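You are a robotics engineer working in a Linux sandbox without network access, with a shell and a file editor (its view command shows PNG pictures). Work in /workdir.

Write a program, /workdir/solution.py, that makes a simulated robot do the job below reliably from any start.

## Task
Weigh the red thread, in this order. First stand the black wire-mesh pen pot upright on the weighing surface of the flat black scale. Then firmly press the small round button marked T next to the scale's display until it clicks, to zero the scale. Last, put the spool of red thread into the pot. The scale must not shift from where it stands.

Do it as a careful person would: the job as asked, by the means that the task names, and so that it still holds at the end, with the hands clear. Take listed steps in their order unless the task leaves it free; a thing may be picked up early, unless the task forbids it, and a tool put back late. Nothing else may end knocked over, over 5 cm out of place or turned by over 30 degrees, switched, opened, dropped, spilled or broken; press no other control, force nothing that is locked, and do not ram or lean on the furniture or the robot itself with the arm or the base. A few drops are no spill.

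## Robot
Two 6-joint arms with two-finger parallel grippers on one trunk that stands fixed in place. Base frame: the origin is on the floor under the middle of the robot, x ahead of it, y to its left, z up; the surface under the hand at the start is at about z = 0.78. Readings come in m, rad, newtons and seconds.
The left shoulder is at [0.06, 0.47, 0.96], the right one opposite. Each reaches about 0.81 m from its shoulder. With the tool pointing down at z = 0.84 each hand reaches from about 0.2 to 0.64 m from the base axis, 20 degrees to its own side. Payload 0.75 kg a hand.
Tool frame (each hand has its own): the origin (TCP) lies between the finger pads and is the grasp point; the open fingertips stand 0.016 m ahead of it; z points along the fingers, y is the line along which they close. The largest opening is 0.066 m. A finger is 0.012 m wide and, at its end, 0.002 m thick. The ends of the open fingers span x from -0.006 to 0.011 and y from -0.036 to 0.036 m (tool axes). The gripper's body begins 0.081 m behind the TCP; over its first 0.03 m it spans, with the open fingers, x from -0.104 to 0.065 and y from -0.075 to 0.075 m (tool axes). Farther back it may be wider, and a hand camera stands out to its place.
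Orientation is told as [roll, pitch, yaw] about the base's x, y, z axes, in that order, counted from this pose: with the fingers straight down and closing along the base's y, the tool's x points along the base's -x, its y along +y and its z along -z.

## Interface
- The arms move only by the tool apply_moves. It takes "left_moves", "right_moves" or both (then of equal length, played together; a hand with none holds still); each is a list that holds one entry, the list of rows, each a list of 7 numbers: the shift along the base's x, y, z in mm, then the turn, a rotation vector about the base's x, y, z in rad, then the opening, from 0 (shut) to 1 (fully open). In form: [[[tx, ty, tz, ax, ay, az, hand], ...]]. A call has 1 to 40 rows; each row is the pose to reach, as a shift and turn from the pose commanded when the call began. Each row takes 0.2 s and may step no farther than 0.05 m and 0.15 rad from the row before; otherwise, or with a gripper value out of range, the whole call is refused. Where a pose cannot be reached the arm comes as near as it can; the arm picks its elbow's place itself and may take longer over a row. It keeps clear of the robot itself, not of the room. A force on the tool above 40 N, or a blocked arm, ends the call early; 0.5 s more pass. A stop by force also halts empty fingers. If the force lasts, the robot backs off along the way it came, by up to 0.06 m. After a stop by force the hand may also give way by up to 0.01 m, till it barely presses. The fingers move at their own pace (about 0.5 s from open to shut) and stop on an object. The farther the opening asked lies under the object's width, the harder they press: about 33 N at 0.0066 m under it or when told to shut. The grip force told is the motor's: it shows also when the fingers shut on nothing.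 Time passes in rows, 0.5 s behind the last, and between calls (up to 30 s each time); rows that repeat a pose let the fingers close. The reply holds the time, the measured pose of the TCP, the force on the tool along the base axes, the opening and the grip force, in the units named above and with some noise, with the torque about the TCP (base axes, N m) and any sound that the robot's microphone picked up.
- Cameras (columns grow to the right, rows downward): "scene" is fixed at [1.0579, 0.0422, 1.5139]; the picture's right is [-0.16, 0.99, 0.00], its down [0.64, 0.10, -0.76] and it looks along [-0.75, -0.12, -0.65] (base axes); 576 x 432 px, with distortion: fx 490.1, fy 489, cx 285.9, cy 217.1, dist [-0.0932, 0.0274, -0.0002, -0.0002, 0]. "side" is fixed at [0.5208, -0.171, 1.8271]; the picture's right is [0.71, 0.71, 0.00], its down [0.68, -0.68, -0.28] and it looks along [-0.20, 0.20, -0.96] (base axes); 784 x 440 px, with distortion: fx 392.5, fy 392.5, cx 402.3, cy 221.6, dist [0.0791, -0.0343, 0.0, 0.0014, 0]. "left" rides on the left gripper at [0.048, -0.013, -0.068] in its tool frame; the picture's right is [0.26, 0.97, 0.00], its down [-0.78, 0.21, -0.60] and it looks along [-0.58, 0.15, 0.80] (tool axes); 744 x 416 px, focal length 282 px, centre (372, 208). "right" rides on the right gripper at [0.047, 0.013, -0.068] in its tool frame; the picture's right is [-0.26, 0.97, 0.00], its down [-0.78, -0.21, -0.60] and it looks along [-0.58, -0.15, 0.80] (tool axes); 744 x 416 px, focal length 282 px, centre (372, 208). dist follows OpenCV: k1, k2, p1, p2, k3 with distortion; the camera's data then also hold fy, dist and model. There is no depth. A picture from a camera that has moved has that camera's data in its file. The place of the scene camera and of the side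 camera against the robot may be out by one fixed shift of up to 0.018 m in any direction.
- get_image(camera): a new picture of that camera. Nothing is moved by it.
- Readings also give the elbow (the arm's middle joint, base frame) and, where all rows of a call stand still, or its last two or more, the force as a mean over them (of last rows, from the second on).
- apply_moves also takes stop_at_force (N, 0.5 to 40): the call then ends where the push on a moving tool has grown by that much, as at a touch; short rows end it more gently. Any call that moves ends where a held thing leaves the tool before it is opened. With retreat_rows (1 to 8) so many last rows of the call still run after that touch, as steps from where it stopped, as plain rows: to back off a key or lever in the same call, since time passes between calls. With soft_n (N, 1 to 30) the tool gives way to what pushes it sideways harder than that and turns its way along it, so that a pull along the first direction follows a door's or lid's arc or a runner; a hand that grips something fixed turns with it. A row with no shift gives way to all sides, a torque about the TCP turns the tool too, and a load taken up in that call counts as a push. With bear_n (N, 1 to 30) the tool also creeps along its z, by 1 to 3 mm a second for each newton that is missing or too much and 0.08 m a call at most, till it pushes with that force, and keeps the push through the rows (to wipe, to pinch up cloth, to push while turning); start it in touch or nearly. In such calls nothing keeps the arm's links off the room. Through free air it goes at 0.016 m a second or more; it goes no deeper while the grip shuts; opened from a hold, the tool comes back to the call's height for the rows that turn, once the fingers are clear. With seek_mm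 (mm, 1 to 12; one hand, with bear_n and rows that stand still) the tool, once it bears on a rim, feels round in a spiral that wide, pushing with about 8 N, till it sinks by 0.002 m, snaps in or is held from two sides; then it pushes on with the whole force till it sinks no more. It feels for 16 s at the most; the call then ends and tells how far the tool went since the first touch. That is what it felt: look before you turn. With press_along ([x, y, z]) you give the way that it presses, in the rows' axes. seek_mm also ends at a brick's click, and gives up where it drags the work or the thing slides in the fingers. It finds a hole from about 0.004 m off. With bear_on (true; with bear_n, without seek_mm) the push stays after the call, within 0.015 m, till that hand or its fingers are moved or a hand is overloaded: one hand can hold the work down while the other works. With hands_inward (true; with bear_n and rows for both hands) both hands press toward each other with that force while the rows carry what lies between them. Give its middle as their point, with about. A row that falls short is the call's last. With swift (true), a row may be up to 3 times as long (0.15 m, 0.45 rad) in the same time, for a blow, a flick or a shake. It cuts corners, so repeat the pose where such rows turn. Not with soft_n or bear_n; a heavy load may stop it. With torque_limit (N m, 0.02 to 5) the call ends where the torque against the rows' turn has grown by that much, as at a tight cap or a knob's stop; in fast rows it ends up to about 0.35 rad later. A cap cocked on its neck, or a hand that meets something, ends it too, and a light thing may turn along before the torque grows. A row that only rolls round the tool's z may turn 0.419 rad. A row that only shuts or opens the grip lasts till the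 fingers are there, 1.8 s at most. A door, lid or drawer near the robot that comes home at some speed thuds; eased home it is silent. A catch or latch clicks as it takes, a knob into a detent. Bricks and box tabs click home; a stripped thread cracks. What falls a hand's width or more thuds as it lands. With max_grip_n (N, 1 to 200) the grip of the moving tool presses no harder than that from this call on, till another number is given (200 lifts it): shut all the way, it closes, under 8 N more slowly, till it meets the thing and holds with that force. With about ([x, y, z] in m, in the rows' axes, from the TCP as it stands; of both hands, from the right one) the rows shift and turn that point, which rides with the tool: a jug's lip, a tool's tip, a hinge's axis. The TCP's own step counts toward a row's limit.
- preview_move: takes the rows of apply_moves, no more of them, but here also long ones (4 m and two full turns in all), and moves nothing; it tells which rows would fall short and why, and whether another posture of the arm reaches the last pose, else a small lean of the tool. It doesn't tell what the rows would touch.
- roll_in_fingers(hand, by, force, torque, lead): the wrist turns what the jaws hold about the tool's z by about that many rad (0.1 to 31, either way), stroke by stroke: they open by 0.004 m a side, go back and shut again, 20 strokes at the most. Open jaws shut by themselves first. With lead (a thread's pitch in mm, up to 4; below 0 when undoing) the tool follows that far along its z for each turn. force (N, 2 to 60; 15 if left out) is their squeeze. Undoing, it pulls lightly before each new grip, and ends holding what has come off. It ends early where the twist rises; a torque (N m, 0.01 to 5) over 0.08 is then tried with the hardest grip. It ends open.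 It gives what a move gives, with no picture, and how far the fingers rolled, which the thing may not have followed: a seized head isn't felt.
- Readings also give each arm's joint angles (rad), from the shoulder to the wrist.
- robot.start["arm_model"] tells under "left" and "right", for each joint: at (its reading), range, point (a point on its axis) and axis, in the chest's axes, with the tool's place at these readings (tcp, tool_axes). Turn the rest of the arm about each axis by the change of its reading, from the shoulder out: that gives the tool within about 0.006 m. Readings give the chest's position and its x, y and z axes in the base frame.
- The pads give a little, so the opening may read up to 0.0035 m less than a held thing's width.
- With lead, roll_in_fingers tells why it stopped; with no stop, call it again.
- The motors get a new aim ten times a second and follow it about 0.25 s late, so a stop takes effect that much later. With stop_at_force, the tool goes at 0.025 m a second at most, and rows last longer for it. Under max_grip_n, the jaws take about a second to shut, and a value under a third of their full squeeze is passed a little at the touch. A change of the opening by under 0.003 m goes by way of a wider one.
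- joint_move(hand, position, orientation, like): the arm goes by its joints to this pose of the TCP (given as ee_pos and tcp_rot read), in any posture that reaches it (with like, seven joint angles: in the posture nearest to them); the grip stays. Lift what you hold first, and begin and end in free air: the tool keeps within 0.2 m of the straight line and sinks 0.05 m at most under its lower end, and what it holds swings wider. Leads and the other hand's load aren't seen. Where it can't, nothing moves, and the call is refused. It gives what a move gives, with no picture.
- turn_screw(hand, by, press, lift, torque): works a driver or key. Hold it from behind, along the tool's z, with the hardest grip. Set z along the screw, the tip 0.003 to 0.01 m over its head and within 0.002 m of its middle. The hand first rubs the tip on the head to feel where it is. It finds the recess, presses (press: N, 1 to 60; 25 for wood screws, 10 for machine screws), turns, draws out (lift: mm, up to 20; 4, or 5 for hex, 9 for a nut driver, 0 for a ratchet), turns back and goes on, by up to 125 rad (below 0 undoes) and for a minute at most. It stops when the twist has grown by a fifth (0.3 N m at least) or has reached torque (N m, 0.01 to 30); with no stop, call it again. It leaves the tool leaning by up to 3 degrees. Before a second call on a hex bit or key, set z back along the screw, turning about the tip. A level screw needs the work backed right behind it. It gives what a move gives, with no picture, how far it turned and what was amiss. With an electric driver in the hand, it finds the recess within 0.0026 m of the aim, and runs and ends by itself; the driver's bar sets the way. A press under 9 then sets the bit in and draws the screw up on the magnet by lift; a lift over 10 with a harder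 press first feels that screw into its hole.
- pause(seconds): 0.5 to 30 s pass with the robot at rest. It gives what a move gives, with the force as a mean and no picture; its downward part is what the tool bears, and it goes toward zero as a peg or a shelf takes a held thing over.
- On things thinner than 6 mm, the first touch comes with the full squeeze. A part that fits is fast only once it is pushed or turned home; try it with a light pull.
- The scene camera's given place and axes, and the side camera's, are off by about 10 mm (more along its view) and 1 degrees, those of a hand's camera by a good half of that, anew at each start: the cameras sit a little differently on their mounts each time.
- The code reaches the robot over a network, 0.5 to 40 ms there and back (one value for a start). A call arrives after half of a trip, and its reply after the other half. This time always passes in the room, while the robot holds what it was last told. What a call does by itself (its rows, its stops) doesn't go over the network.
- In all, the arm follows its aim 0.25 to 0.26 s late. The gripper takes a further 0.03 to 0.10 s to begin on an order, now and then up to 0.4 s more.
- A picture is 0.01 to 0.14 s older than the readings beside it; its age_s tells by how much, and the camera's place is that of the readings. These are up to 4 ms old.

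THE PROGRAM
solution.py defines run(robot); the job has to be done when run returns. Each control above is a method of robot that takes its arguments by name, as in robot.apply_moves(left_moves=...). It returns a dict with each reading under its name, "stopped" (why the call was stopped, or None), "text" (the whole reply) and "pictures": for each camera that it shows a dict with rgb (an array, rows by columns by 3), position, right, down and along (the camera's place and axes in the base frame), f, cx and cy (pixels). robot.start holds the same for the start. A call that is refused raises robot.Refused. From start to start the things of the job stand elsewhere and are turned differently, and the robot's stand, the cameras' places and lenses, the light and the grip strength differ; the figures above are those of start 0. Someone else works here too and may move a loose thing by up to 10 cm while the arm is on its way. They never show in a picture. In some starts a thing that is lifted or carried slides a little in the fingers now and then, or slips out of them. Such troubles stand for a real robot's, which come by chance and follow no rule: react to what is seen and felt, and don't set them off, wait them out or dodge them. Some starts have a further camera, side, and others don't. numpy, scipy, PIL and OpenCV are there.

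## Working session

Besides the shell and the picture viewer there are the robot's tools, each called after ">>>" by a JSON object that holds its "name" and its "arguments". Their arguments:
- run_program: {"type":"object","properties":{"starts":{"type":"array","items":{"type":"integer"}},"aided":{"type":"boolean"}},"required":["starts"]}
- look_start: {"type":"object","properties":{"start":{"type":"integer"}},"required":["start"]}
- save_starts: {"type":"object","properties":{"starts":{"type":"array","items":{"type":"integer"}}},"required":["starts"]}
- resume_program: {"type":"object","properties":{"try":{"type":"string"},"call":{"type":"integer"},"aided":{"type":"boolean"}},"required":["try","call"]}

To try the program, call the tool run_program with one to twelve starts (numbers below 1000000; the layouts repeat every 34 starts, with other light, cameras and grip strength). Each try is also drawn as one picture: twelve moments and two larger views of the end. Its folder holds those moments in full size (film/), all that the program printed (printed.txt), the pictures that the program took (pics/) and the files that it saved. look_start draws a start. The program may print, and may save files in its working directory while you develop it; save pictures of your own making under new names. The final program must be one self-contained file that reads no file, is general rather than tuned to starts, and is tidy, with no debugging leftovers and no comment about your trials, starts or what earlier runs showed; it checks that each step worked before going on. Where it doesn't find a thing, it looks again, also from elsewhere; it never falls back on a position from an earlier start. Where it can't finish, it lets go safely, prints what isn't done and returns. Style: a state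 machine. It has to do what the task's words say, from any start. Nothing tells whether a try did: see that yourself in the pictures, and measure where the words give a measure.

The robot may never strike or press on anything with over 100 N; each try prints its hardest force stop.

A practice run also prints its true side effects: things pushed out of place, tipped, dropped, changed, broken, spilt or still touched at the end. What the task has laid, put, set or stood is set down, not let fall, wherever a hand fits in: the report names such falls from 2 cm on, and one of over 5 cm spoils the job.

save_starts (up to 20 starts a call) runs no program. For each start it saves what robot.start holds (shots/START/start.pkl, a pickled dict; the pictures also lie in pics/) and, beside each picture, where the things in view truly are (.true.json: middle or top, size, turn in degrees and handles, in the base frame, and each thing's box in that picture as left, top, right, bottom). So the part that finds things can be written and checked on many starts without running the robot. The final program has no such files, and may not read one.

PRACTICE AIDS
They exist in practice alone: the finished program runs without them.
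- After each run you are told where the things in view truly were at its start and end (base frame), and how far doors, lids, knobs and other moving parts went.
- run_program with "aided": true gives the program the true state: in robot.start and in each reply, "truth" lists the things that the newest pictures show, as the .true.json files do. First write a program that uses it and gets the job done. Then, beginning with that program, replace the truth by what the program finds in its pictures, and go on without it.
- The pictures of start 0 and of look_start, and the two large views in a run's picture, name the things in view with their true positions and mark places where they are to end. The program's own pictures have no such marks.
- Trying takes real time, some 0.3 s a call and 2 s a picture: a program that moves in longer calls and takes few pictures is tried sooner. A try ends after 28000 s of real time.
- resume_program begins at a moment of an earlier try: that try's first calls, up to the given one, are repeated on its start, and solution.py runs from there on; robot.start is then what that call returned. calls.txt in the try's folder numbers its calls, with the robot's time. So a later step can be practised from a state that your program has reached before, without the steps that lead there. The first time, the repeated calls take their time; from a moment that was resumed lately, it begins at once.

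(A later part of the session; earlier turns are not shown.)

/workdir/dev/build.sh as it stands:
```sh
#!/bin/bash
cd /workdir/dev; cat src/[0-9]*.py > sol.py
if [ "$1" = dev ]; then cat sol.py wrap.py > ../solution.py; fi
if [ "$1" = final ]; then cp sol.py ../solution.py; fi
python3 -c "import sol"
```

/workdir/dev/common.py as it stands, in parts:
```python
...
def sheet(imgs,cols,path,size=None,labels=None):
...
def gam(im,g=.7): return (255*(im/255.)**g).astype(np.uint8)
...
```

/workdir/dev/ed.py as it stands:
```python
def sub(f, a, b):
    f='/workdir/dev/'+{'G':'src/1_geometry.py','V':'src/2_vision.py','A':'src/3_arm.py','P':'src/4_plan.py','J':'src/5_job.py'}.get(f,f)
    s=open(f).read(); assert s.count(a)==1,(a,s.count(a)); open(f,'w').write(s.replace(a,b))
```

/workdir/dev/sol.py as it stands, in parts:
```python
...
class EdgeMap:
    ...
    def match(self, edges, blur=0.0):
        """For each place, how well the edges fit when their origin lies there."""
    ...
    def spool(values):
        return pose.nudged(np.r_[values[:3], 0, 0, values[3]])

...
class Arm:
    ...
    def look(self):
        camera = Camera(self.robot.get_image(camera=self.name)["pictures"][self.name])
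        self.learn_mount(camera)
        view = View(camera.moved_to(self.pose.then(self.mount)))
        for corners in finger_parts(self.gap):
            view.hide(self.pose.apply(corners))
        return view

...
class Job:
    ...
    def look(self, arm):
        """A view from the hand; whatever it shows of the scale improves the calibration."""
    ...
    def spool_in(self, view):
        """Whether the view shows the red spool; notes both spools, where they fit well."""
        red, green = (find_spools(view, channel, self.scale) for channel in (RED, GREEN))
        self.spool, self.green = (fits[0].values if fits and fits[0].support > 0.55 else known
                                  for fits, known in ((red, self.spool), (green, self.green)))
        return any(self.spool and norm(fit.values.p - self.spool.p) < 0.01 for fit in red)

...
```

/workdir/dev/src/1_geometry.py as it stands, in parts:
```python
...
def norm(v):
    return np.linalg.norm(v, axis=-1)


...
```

View /workdir/runs/018_start1028/film.png

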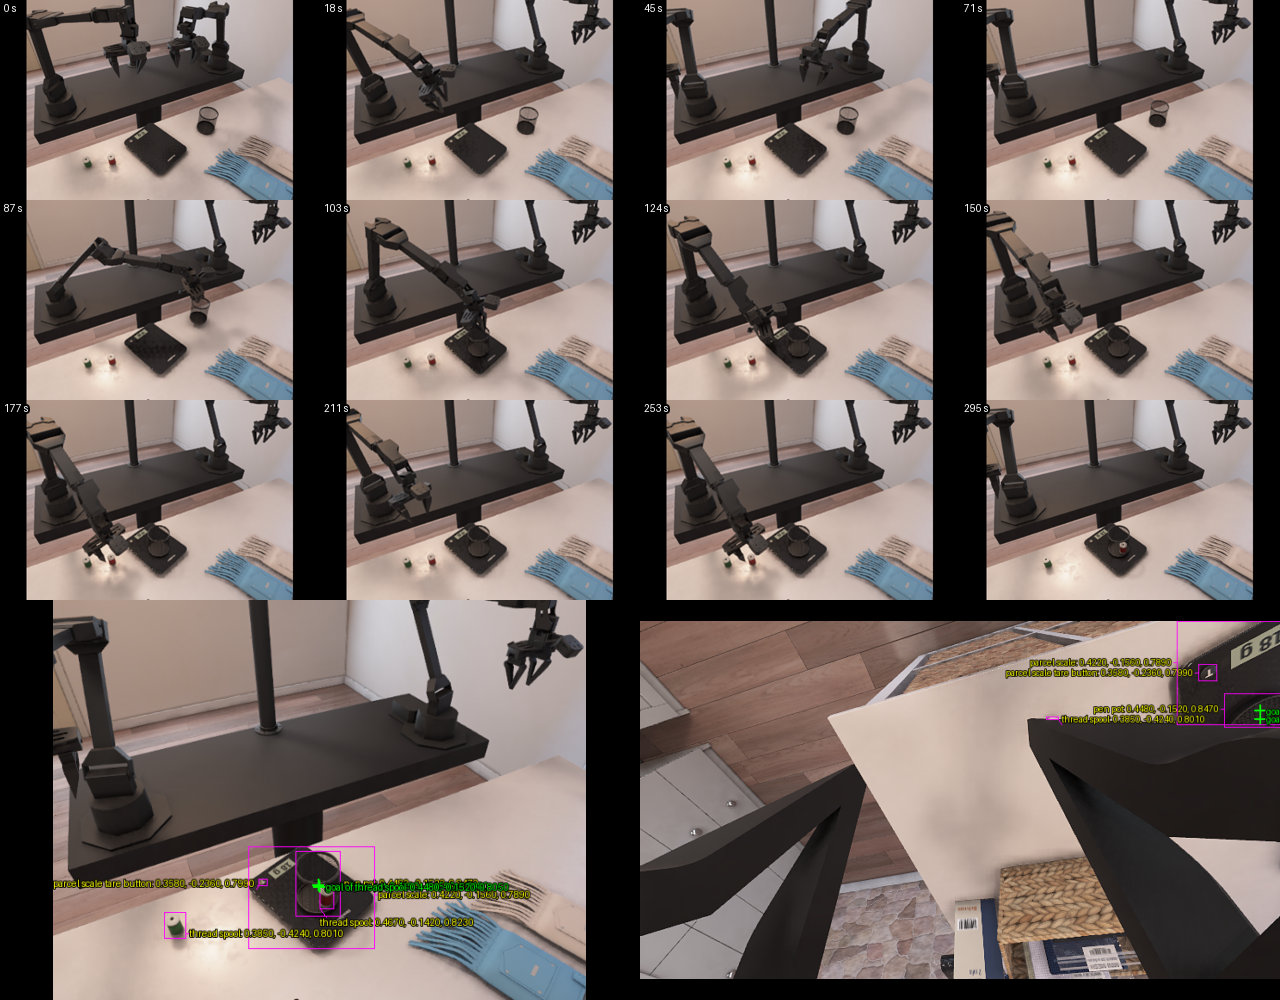

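View /workdir/runs/018_start1027/film.png

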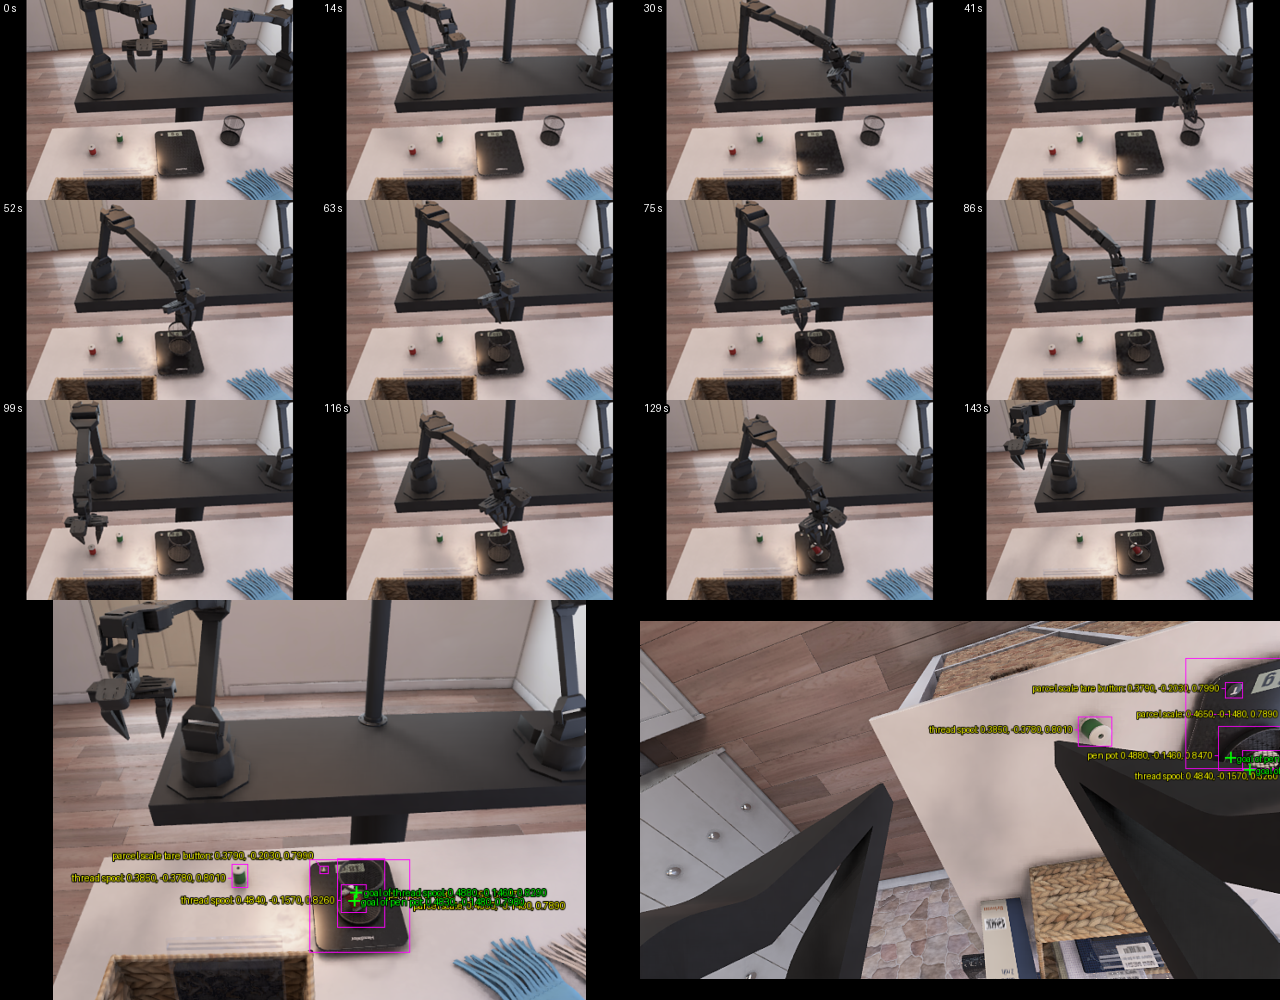

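```bash
cd /workdir/runs; ls 018_start1028 018_start1028/pics | head -80 | tr '\n' ' '; echo; head -c 1500 018_start1028/calls.txt; echo; for d in 018_*; do echo "$d: printed=$(cat $d/printed.txt | wc -c) $(grep -ciE 'thud|left the tool|leaves|slip' $d/calls.txt)"; done
```

```text
018_start1028: calls.txt film film.png pics printed.txt solution.py  018_start1028/pics: 000_left.json 000_left.png 000_right.json 000_right.png 000_scene.json 000_scene.png 000_side.json 000_side.png 005_right.json 005_right.png 007_right.json 007_right.png 010_right.json 010_right.png 012_right.json 012_right.png 015_right.json 015_right.png 019_left.json 019_left.png 022_left.json 022_left.png 024_left.json 024_left.png 027_left.json 027_left.png 030_left.json 030_left.png 033_left.json 033_left.png 036_left.json 036_left.png 043_right.json 043_right.png 046_right.json 046_right.png 048_right.json 048_right.png 052_right.json 052_right.png 054_right.json 054_right.png 057_right.json 057_right.png 059_right.json 059_right.png 062_right.json 062_right.png 072_right.json 072_right.png 076_right.json 076_right.png 079_right.json 079_right.png 087_right.json 087_right.png 091_right.json 091_right.png 093_right.json 093_right.png 097_right.json 097_right.png 099_right.json 099_right.png 103_right.json 103_right.png 107_right.json 107_right.png 109_right.json 109_right.png 113_right.json 
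1 5.1 s apply_moves
2 12.8 s apply_moves
3 12.8 s get_image
4 15.3 s apply_moves
5 15.4 s get_image
6 18.4 s apply_moves
7 18.4 s get_image
8 22.4 s apply_moves
9 22.4 s get_image
10 29.6 s apply_moves
11 29.7 s get_image
12 37.7 s apply_moves
13 42.3 s apply_moves
14 42.3 s get_image
15 45.5 s apply_moves
16 45.5 s get_image
17 49.1 s apply_moves
18 49.1 s get_image
19 52.5 s apply_moves
20 52.5 s get_image
21 55.9 s apply_moves
22 57.2 s apply_moves
23 57.2 s get_image
24 60.0 s apply_moves
25 60.0 s get_image
26 61.8 s apply_moves
27 63.7 s apply_moves
28 63.7 s get_image
29 70.7 s apply_moves
30 76.4 s apply_moves
31 77.6 s apply_moves
32 78.9 s apply_moves
33 78.9 s get_image
34 81.6 s apply_moves
35 81.6 s get_image
36 83.9 s apply_moves
37 83.9 s get_image
38 85.8 s apply_moves
39 87.2 s apply_moves
40 87.2 s get_image
41 90.1 s apply_moves
42 90.2 s get_image
43 92.4 s apply_moves
44 92.4 s get_image
45 94.4 s apply_moves
46 94.4 s get_image
47 98.1 s apply_moves
48 98.1 s get_image
49 100.8 s apply_moves
50 102.2 s apply_moves
51 103.5 s apply_moves
52 105.2 s apply_moves
53 107.7 s apply_moves
54 108.9 s apply_moves
55 110.8 s apply_moves
56 110.9 s get_image
57 114.4 s apply_moves
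58 117.0 s apply_moves
59 117.0 s get_image
60 119.0 s apply_moves
61 121.0 s apply_moves
62 121.0 s get_image
63 122.4 s apply_moves
64 123.8 s apply_moves
65 125.1 s apply_moves
66 126.4 s apply_moves
67 127.7 s apply_moves
68 129.5 s apply_moves
69 129.5 s get_image
70 132.2 s apply_mo
018_start1020: printed=0 0
018_start1021: printed=0 0
018_start1022: printed=0 0
018_start1023: printed=0 0
018_start1024: printed=0 0
018_start1025: printed=0 0
018_start1026: printed=0 0
018_start1027: printed=0 0
018_start1028: printed=0 0
018_start1029: printed=0 0
018_start1030: printed=0 0
018_start1031: printed=0 0
```

```bash
cd /workdir/dev; cp ../solution.py final_018.py; ./build.sh dev
```

```text
(no output)
```

>>> {"name": "run_program", "arguments": {"starts": [1028], "aided": true}}

```text
start 1028: the program ran to its end; ended at 207 s after 115 calls; force stops 0; side effects: none; picture: runs/019_start1028/film.png
truly, at the start (base frame, m): pen pot middle [0.428, 0.101, 0.829], turned -170.0 degrees; parcel scale pan top [0.439, -0.15, 0.798], turned -71.0 degrees; parcel scale tare button middle [0.358, -0.236, 0.799], slid to -0.0 (shut 0.0, open 0.002); thread spool middle [0.414, -0.336, 0.801], turned -123.0 degrees; parcel scale middle [0.422, -0.156, 0.789], turned -71.0 degrees; thread spool middle [0.385, -0.424, 0.801], turned -90.0 degrees
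truly, at the end (base frame, m): pen pot middle [0.446, -0.152, 0.847], turned 121.0 degrees; parcel scale pan top [0.439, -0.15, 0.798], turned -71.0 degrees; parcel scale tare button middle [0.358, -0.236, 0.799], slid to -0.0 (shut 0.0, open 0.002); thread spool middle [0.46, -0.139, 0.823], turned -104.0 degrees; parcel scale middle [0.422, -0.156, 0.789], turned -71.0 degrees; thread spool middle [0.385, -0.424, 0.801], turned -90.0 degrees
truly, parts that move: parcel scale tare button slides from 0 (shut) to 2 (open) mm: -0 at the start, -0 to 2 on the way, -0 at the end
fisc fipo appo grpo capo stpo fipo appo grpo capo stpo fipo zesc fisp apsp grsp casp puspin chre finish
```

```bash
cd /workdir/dev; cp final_018.py ../solution.py; cd /workdir/runs/019_start1028; awk '/^== find_spool/{c++} c>=1' trace.txt | grep -v "^  #" | head -80 | cut -c1-170; cat /workdir/dev/show.py
```

```text
== find_spool #85 cpu 34 pen[445.0, -152.0, 847.0]/t0 red[414.0, -336.0, 801.0]/t0
  look 28 #87 pen[445.0, -152.0, 847.0]/t0 red[414.0, -336.0, 801.0]/t0
   scale 1.00/0.79 [419.8, -154.1] [0.4, 1.1, -1.3, -1.0, 2.4, 0.1, 288.7] mount 1.00
   find_spools 0 ([415.5, -336.0, 797.9], 'tilt 0.0') 0.93/15.65
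   find_spools 1 ([386.5, -427.7, 796.5], 'tilt 0.0') 0.92/18.16
== approach_spool #87 cpu 34 pen[445.0, -152.0, 847.0]/t0 red[414.0, -336.0, 801.0]/t0
  look 29 #90 pen[445.0, -152.0, 847.0]/t0 red[414.0, -336.0, 801.0]/t0
   find_spools 0 ([410.5, -335.4, 801.5], 'tilt 0.0') 0.50/29.79
   find_spools 1 ([381.4, -423.6, 802.6], 'tilt 0.0') 0.86/34.03
== grasp_spool #90 cpu 37 pen[445.0, -152.0, 847.0]/t0 red[414.0, -336.0, 801.0]/t0
  look 30 #93 pen[445.0, -152.0, 847.0]/t0 red[414.0, -336.0, 801.0]/t0
   find_spools 0 ([410.5, -335.1, 802.5], 'tilt 0.0') 0.70/36.83
   find_spools 1 ([381.3, -422.3, 804.2], 'tilt 0.0') 1.00/43.58
  look 31 #95 pen[445.0, -152.0, 847.0]/t0 red[414.0, -336.0, 801.0]/t0
   find_spools 0 ([410.2, -335.4, 802.8], 'tilt 0.0') 0.87/42.96
   find_spools 1 ([381.4, -423.6, 802.0], 'tilt 0.0') 1.00/53.72
== carry_spool #96 cpu 38 pen[445.0, -152.0, 847.0]/t0 red[414.0, -336.0, 801.0]/t0
  look 32 #99 pen[445.0, -152.0, 847.0]/t0 red[402.0, -233.0, 973.0]/t20
   fit_held_spool  ([397.6, -231.0, 975.7], 'tilt 19.6') 0.97/1.00
   find_pot  ([441.2, -150.2, 798.4], 'tilt 0.1') 0.93/0.16
== put_spool_in #99 cpu 39 pen[445.0, -152.0, 847.0]/t0 red[402.0, -233.0, 973.0]/t20
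  look 33 #101 pen[445.0, -152.0, 847.0]/t0 red[452.0, -146.0, 949.0]/t11
   fit_held_spool  ([447.0, -144.6, 950.1], 'tilt 10.8') 0.93/1.00
== check_result #110 cpu 41 pen[446.0, -152.0, 847.0]/t0 red[460.0, -139.0, 823.0]/t0
  look 34 #112 pen[446.0, -152.0, 847.0]/t0 red[460.0, -139.0, 823.0]/t0
   scale 0.97/0.42 [419.6, -154.4] [0.4, 1.0, -1.2, -1.0, 2.4, 0.2, 288.6] mount 1.00
   find_pot  ([441.9, -151.1, 797.5], 'tilt 0.1') 0.98/0.31
   shows_red_in True
  look 35 #114 pen[446.0, -152.0, 847.0]/t0 red[460.0, -139.0, 823.0]/t0
   scale 0.95/0.42 [419.3, -154.4] [0.4, 1.0, -1.2, -1.0, 2.4, 0.1, 288.7] mount 1.00
   find_pot  ([440.8, -149.8, 797.8], 'tilt 0.3') 0.98/0.47
   shows_red_in True
== finish #114 cpu 42 pen[446.0, -152.0, 847.0]/t0 red[460.0, -139.0, 823.0]/t0
"""show.py run idx... : pictures of a run's log with the fits drawn"""
import sys
from common import *
import sol as S
def draw(e,plain=False):
    im=gam(e['pic']['rgb'],.65).copy()
    for name,v,cam in ([] if plain else e.get('fits',[])):
        c=S.Camera(e['pic'],S.Pose(*cam)); P=S.Pose(*v)
        ed=S.thread_edges(P,c.pose.p) if 'spool' in name else S.pot_edges(P,c.pose.p,S.upright([5,5,0]))
        for p in c.project(ed.points[ed.expected]):
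            if abs(p).max()<2000: cv2.circle(im,(int(p[0]),int(p[1])),1,(0,255,0),-1)
    return im
if __name__=='__main__':
    out=[];lab=[];L=None
    for a in sys.argv[1:]:
        if 'start' in a: L=pickle.load(open(glob.glob(f'/workdir/runs/{a}')[-1]+'/log.pkl','rb')); run=a.split('start')[1]; continue
        i=int(a); out.append(draw(L[i])); lab.append(f"{run}:{i} {L[i]['state']}")
    sheet(out,3 if len(out)>4 else 2,'/workdir/view/a.png',(620,347) if len(out)>4 else (744,416),lab)
```

```bash
cd /workdir/runs/018_start1028; ls pics/*.png | awk -F/ '{print $2}' | tail -32 | tr '\n' ' '; echo; sed -n 69,140p calls.txt | awk '{printf "%s:%s:%s ", $1,$2,substr($4,1,3)}'; cd /workdir/dev; cat common.py; python3 - <<'EOF'
from common import *
import os
fs=sorted(glob.glob('/workdir/runs/018_start1028/pics/*_right.png'))
fs=[f for f in fs if 91<=int(os.path.basename(f)[:3])<=125][:9]
ims=[gam(cv2.imread(f)[...,::-1],.7).copy() for f in fs]
sheet(ims,3,'/workdir/view/a.png',(620,347),[os.path.basename(f) for f in fs])
EOF
```

```text
079_right.png 087_right.png 091_right.png 093_right.png 097_right.png 099_right.png 103_right.png 107_right.png 109_right.png 113_right.png 116_right.png 119_right.png 122_right.png 126_right.png 128_right.png 131_right.png 135_right.png 137_right.png 141_right.png 144_right.png 146_right.png 150_right.png 153_right.png 156_right.png 159_right.png 162_right.png 165_right.png 167_right.png 171_right.png 174_right.png 186_right.png 188_right.png 
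69:129.5:get 70:132.2:app 71:134.7:app 72:134.7:get 73:137.1:app 74:137.1:get 75:140.6:app 76:142.9:app 77:142.9:get 78:147.6:app 79:147.6:get 80:150.4:app 81:152.1:app 82:152.1:get 83:156.1:app 84:158.4:app 85:158.4:get 86:162.5:app 87:162.5:get 88:165.3:app 89:167.0:app 90:167.0:get 91:170.8:app 92:173.1:app 93:173.1:get 94:177.4:app 95:177.4:get 96:180.2:app 97:182.0:app 98:182.0:get 99:185.6:app 100:188.0:app 101:188.0:get 102:191.8:app 103:191.8:get 104:194.6:app 105:196.4:app 106:196.4:get 107:199.9:app 108:202.2:app 109:202.2:get 110:206.2:app 111:206.2:get 112:209.2:app 113:210.9:app 114:210.9:get 115:214.7:app 116:217.0:app 117:217.0:get 118:221.4:app 119:221.4:get 120:224.2:app 121:226.0:app 122:226.0:get 123:230.0:app 124:232.3:app 125:232.3:get 126:236.7:app 127:236.7:get 128:239.8:app 129:241.5:app 130:241.5:get 131:245.6:app 132:248.0:app 133:248.0:get 134:252.9:app 135:252.9:get 136:255.1:app 137:255.1:get 138:257.1:app 139:260.1:app 140:262.7:app import pickle, json, glob, os, numpy as np, cv2
def load(n):
    return pickle.load(open(f'/workdir/shots/{n}/start.pkl','rb'))
def truth(n):
    out={}
    for f in sorted(glob.glob(f'/workdir/shots/{n}/pics/*.true.json')):
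        for t in json.load(open(f))['things']:
            key=(t['name'],tuple(t.get('centre',t.get('top',[]))))
            out[key]=t
    return list(out.values())
def sheet(imgs,cols,path,size=None,labels=None):
    if size is None: size=(imgs[0].shape[1],imgs[0].shape[0])
    rows=(len(imgs)+cols-1)//cols
    S=np.zeros((rows*size[1],cols*size[0],3),np.uint8)
    for i,im in enumerate(imgs):
        if im.ndim==2: im=np.dstack([im]*3)
        k=min(size[0]/im.shape[1],size[1]/im.shape[0])
        im=cv2.resize(im,(int(im.shape[1]*k),int(im.shape[0]*k)),interpolation=cv2.INTER_AREA if k<1 else cv2.INTER_CUBIC)
        if labels: cv2.putText(im,str(labels[i]),(3,15),0,0.55,(255,255,0),2)
        r,c=divmod(i,cols)
        S[r*size[1]:r*size[1]+im.shape[0],c*size[0]:c*size[0]+im.shape[1]]=im
    cv2.imwrite(path,S[...,::-1])
from scipy.spatial.transform import Rotation as Rot
R0=np.diag([-1.,1,-1])
def toolR(rpy): return Rot.from_euler('xyz',rpy).as_matrix()@R0
def camR(p): return np.array([p['right'],p['down'],p['along']]).T
def proj(p,X):
    X=np.atleast_2d(X); q=(X-p['position'])@camR(p)
    x=q[:,0]/q[:,2]; y=q[:,1]/q[:,2]
    if 'dist' in p:
        k1,k2,p1,p2,k3=p['dist']; r2=x*x+y*y; k=1+k1*r2+k2*r2**2+k3*r2**3
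        x,y=x*k+2*p1*x*y+p2*(r2+2*x*x), y*k+p1*(r2+2*y*y)+2*p2*x*y
    return np.c_[p['f']*x+p['cx'],p.get('fy',p['f'])*y+p['cy']]
np.set_printoptions(precision=4,suppress=True,linewidth=180)
def logs(pat):
    return {d.split('start')[-1]:pickle.load(open(d+'/log.pkl','rb')) for d in sorted(glob.glob('/workdir/runs/'+pat))}
def gam(im,g=.7): return (255*(im/255.)**g).astype(np.uint8)
def fk(h,q):
    s=1 if h=='right' else -1; q=np.array(q,float)
    if len(q)==7: q=q[[0,1,3,4,5,6]]
    p=np.array([.06,-.47*s,.96]); R=np.eye(3); ax=[];pt=[]
    for a,v,l in zip(q,([0,0,s],[0,1,0],[0,1,0],[0,0,s],[0,1,0],[0,0,s]),([0,0,0],[.06,0,.3],[0,0,.3],[0,0,0],[0,0,0],[0,0,.1997])):
        ax.append(R@v); pt.append(p); R=R@Rot.from_rotvec(a*np.array(v,float)).as_matrix(); p=p+R@l
    return p,R,np.array(ax),np.array(pt)
def ik(h,p,R):
    s=1 if h=='right' else -1; w=p-.1997*R[:,2]-[.06,-.47*s,.96]; a=np.arctan2(w[1],w[0]); r=np.hypot(w[0],w[1]); d=np.hypot(r,w[2]); U=np.hypot(.06,.3)
    e=np.arccos(np.clip((d*d-U*U-.09)/(2*U*.3),-1,1)); b=np.arctan2(r,w[2])-np.arctan2(.3*np.sin(e),U+.3*np.cos(e)); k=np.arctan2(.06,.3)
    M=Rot.from_euler('ZY',[a,b+e]).as_matrix().T@R; z=Rot.from_matrix(M).as_euler('ZYZ')
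    return np.array([s*a,b-k,e+k,s*z[0],z[1],s*z[2]])
def view_of(e):
    import sol as S
    v=S.View(S.Camera(e['pic'],S.Pose(*e['pose'])))
    for c in S.finger_parts(e['gap']): v.hide(S.Pose(*e['grip']).apply(c))
    return v
```

View /workdir/view/a.png

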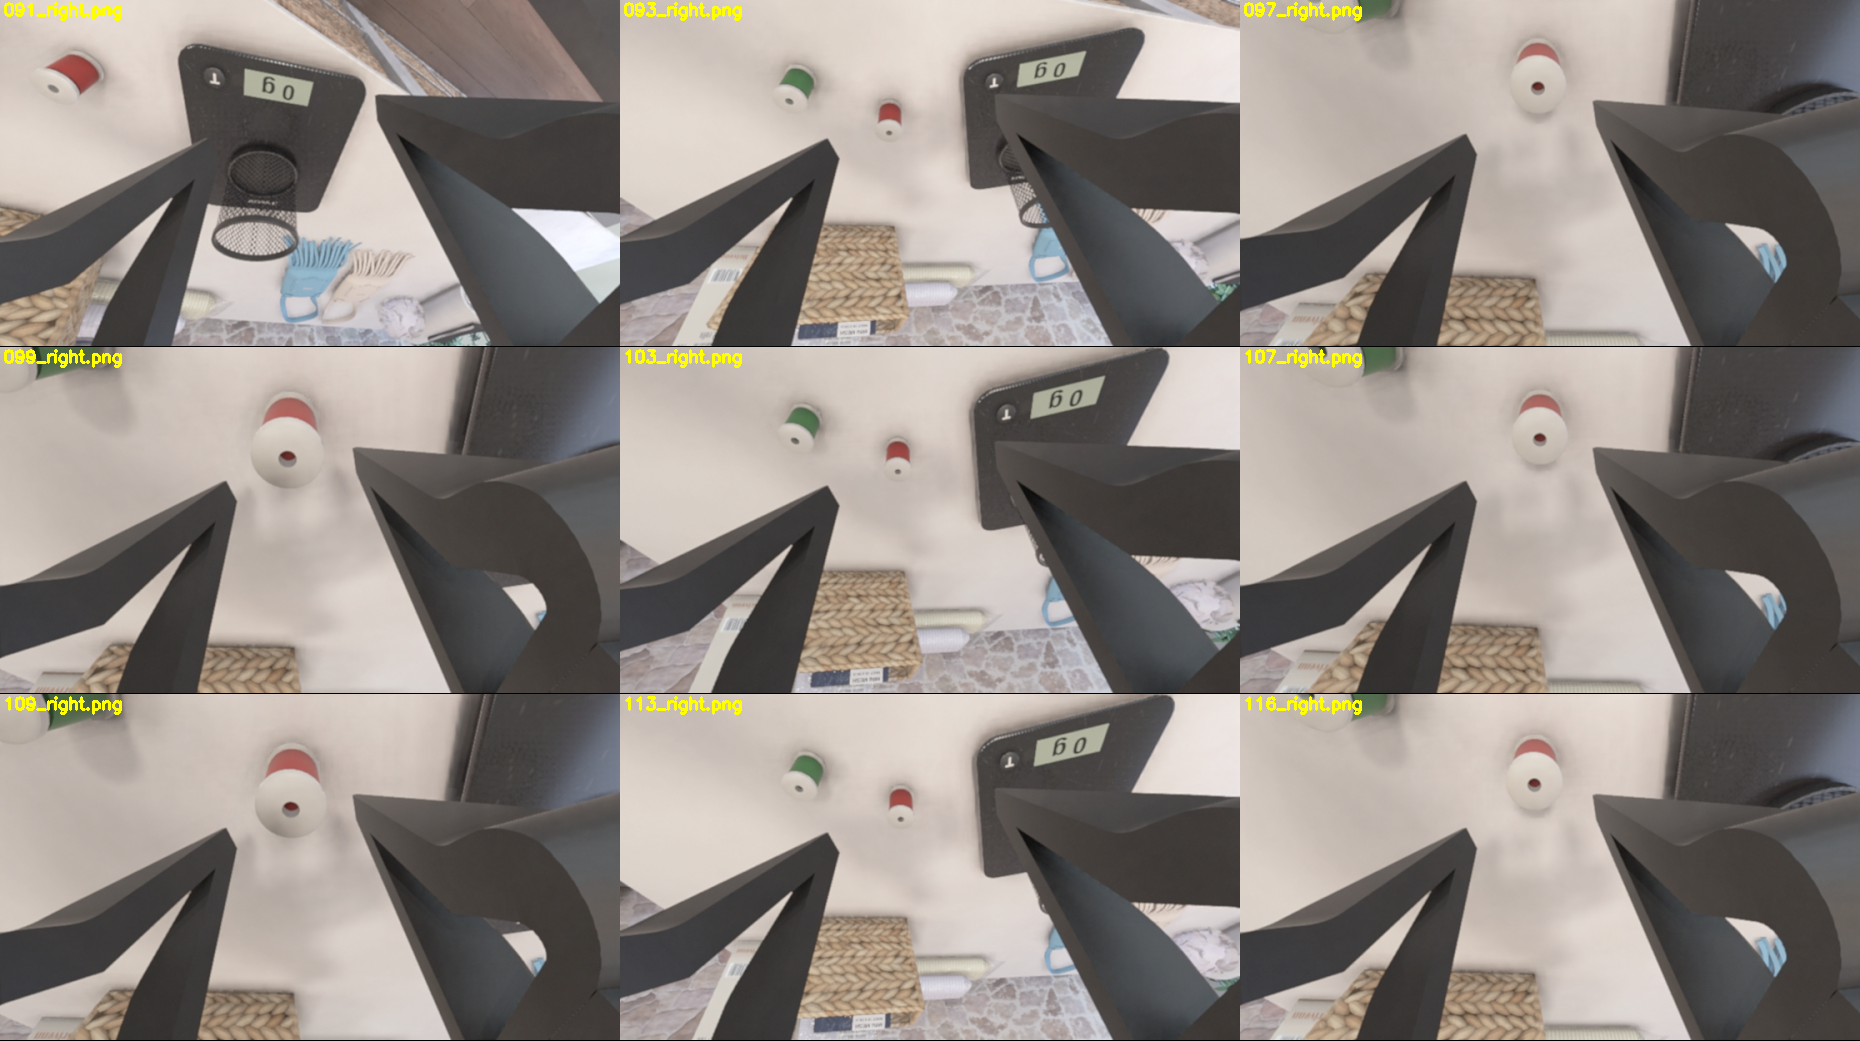

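```bash
cd /workdir/runs; python3 - <<'EOF'
import glob,re,numpy as np
for f in sorted(glob.glob('01[0-9]_start*/trace.txt')):
    L=open(f).read().split('\n'); st=None; seq=[]; first=True
    for l in L:
        if l.startswith('=='):
            st=l.split()[1]
            if st in('carry_spool',): break
        if l.startswith('  look'): first=True
        m=re.match(r'\s+find_spools 0 \(\[([^\]]*)\], \'tilt ([\d.]+)\'\) ([\d.]+)',l)
        if m and first and st in('find_spool','approach_spool','grasp_spool'):
            first=False; seq.append((st[0],np.array(eval(m.group(1))),float(m.group(2)),float(m.group(3))))
    if seq:
        last=seq[-1][1]
        print(f.split('/')[0][1:].replace('start',''),' | '.join('%s %.1f(%.1f) s%.2f%s'%(s,np.linalg.norm(p-last),np.linalg.norm((p-last)[:2]),q,' L' if t>45 else '') for s,p,t,q in seq))
EOF
```

```text
10_13 f 8.1(5.9) s0.97 | a 2.0(1.6) s0.90 | g 1.0(0.5) s0.97 | g 0.0(0.0) s0.98
10_16 f 3.4(2.1) s0.93 | a 1.0(0.8) s0.77 | g 0.8(0.6) s0.86 | g 0.0(0.0) s0.94
10_18 f 4.7(3.5) s0.94 | a 0.6(0.5) s0.89 | g 0.6(0.3) s0.92 | g 0.0(0.0) s0.95
10_22 f 8.1(6.6) s0.96 | a 1.8(1.3) s0.79 | g 0.8(0.8) s0.95 | g 0.0(0.0) s0.97
10_27 f 88.2(88.0) s0.91 | a 0.6(0.4) s1.00 | a 2.5(1.6) s0.87 | g 1.2(1.1) s0.96 | g 0.0(0.0) s0.98
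10_33 f 5.5(3.9) s0.96 | a 0.5(0.4) s0.85 | g 0.8(0.6) s0.92 | g 0.0(0.0) s0.96
13_10 f 6.7(4.9) s0.92 | a 0.9(0.7) s0.76 | g 0.3(0.3) s0.93 | g 0.0(0.0) s0.96
13_11 f 5.3(2.7) s0.90 | a 0.2(0.1) s0.94 | g 1.0(0.7) s0.98 | g 0.0(0.0) s0.95
13_17 f 8.2(6.2) s0.93 | a 1.4(1.0) s0.85 | g 0.6(0.5) s0.93 | g 0.0(0.0) s0.97
13_18 f 5.6(4.0) s0.92 | a 1.1(1.1) s0.88 | g 0.9(0.8) s0.94 | g 0.0(0.0) s0.93
13_3 f 5.3(4.5) s0.93 | a 0.9(0.9) s0.85 | g 1.0(1.0) s0.93 | g 0.0(0.0) s0.95
13_4 f 2.2(2.2) s0.97 | a 0.5(0.5) s0.97 | g 0.9(0.5) s0.98 | g 0.0(0.0) s0.99
13_6 f 3.0(2.4) s0.95 | a 1.3(1.0) s0.96 | g 0.6(0.4) s0.97 | g 0.0(0.0) s0.98
13_7 f 34.2(34.2) s0.83 | f 8.8(7.6) s0.94 | a 0.4(0.3) s0.85 | g 0.6(0.4) s0.98 | g 0.0(0.0) s0.97
14_19 f 7.4(5.9) s0.96 | a 1.0(0.8) s0.90 | g 0.5(0.2) s0.96 | g 0.0(0.0) s0.98
14_21 f 5.9(3.8) s0.97 | a 0.4(0.4) s0.53 | f 5.4(3.7) s0.93 | a 0.6(0.6) s0.61 | g 0.4(0.3) s0.72 | g 0.0(0.0) s0.92
14_29 f 9.2(8.4) s0.97 | a 1.8(0.7) s0.88 | g 0.6(0.5) s0.95 | g 0.0(0.0) s0.98
14_32 f 10.6(8.5) s0.93 | a 2.1(1.6) s0.98 | g 1.3(1.2) s0.98 | g 0.0(0.0) s0.95
15_1 f 7.8(6.7) s0.98 | a 0.3(0.3) s0.96 | g 0.7(0.7) s1.00 | g 0.0(0.0) s0.98
15_10 f 6.9(5.2) s0.95 | a 0.7(0.3) s0.86 | g 0.6(0.6) s0.92 | g 0.0(0.0) s0.95
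15_13 f 8.6(6.9) s0.97 | a 1.5(1.3) s0.79 | g 1.0(1.0) s0.94 | g 0.0(0.0) s0.98
15_17 f 8.3(6.4) s0.94 | a 1.7(1.2) s0.78 | g 0.9(0.3) s0.92 | g 0.0(0.0) s0.97
15_2 f 9.4(7.6) s0.96 | a 1.5(0.8) s0.85 | g 1.3(1.3) s0.93 | g 0.0(0.0) s0.96
15_22 f 8.5(6.9) s0.97 | a 1.8(0.8) s0.80 | g 0.6(0.5) s0.92 | g 0.0(0.0) s0.98
15_24 f 7.1(5.7) s0.98 | a 1.0(0.9) s0.94 | g 1.5(1.3) s0.95 | g 0.0(0.0) s0.97
15_27 f 9.0(7.5) s0.89 | a 1.4(0.8) s0.83 | g 0.7(0.5) s0.84 | g 0.0(0.0) s0.97
15_30 f 11.7(10.5) s0.95 | a 1.3(0.2) s0.75 | g 1.0(0.8) s0.94 | g 0.0(0.0) s0.97
15_32 f 10.2(8.5) s0.95 | a 3.0(2.1) s0.95 | g 1.3(1.1) s0.97 | g 0.0(0.0) s0.95
16_12 f 5.8(4.6) s0.93 | a 1.1(0.8) s0.99 | g 1.4(1.2) s0.97 | g 0.0(0.0) s0.96
16_18 f 6.2(5.0) s0.94 | a 1.4(1.1) s0.85 | g 1.1(1.1) s0.92 | g 0.0(0.0) s0.95
16_26 f 5.2(3.9) s0.96 | a 1.5(1.5) s0.86 | g 0.5(0.4) s0.95 | g 0.0(0.0) s0.95
16_28 f 76.2(76.0) s0.95 | f 8.4(5.5) s0.90 | a 1.0(0.3) s0.76 | g 0.7(0.4) s0.91 | g 0.0(0.0) s0.97
16_3 f 6.9(5.8) s0.90 | a 1.1(0.6) s0.91 | g 0.6(0.5) s0.91 | g 0.0(0.0) s0.97
16_31 f 4.8(4.2) s0.94 | a 1.0(0.9) s0.53 | g 0.5(0.5) s0.68 | g 0.0(0.0) s0.89
17_12 f 5.7(4.9) s0.95 | a 0.7(0.7) s0.99 | g 0.8(0.4) s0.97 | g 0.0(0.0) s0.95
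17_26 f 4.7(3.9) s0.96 | a 1.0(0.6) s0.86 | g 0.5(0.3) s0.95 | g 0.0(0.0) s0.95
17_28 f 7.4(4.2) s0.87 | a 1.1(0.3) s0.72 | g 0.8(0.0) s0.90 | g 0.0(0.0) s0.95
17_31 f 3.6(2.2) s0.93 | a 1.3(0.9) s0.51 | g 0.8(0.7) s0.77 | g 0.0(0.0) s0.89
17_5 f 5.9(4.8) s0.98 | a 1.3(1.3) s0.93 | g 0.6(0.5) s0.94 | g 0.0(0.0) s1.00
17_65 f 6.7(5.3) s0.94 | a 2.0(0.4) s0.80 | g 1.1(0.7) s0.88 | g 0.0(0.0) s0.95
17_8 f 7.6(6.2) s0.94 | a 1.1(0.5) s0.63 | g 0.7(0.4) s0.83 | g 0.0(0.0) s0.93
17_99 f 5.7(2.9) s0.94 | a 1.9(1.1) s0.52 | g 0.8(0.3) s0.73 | g 0.0(0.0) s0.90
19_1028 f 7.2(5.3) s0.93 | a 1.3(0.3) s0.50 | g 0.5(0.4) s0.70 | g 0.0(0.0) s0.87
```

```bash
cd /workdir/dev; python3 - <<'EOF'
from ed import sub
sub('J','''        self.spool, self.green = (fits[0].values if fits and fits[0].support > 0.55 else known
                                  for fits, known in ((red, self.spool), (green, self.green)))
''','''        self.spool, self.green = best_spool(red, self.spool), best_spool(green, self.green)
''')
sub('V','''def fit_thread(view, excess, pose, radius):
''','''def best_spool(fits, known):
    """A fair fit will do where it agrees with the known pose; elsewhere it takes a good one."""
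    for fit in fits:
        agrees = (known and norm(fit.values.p - known.p) < 0.015
                  and abs(fit.values.R[2, 2] - known.R[2, 2]) < 0.5)
        if fit.support > (0.4 if agrees else 0.55):
            return fit.values
    return known


def fit_thread(view, excess, pose, radius):
''')
sub('J','''            missing = not self.spool_in(self.look(arm)) and distance > 0
            if missing or norm(self.spool.p - before.p) > 0.007:
                return self.find_spool
''','''            if not self.spool_in(self.look(arm)) and distance > 0:
                return self.find_spool
            if norm(self.spool.p - before.p) > 0.007:
                return self.approach_spool
''')
EOF
./build.sh dev; awk 'length>100' sol.py
```

```text
(no output)
```

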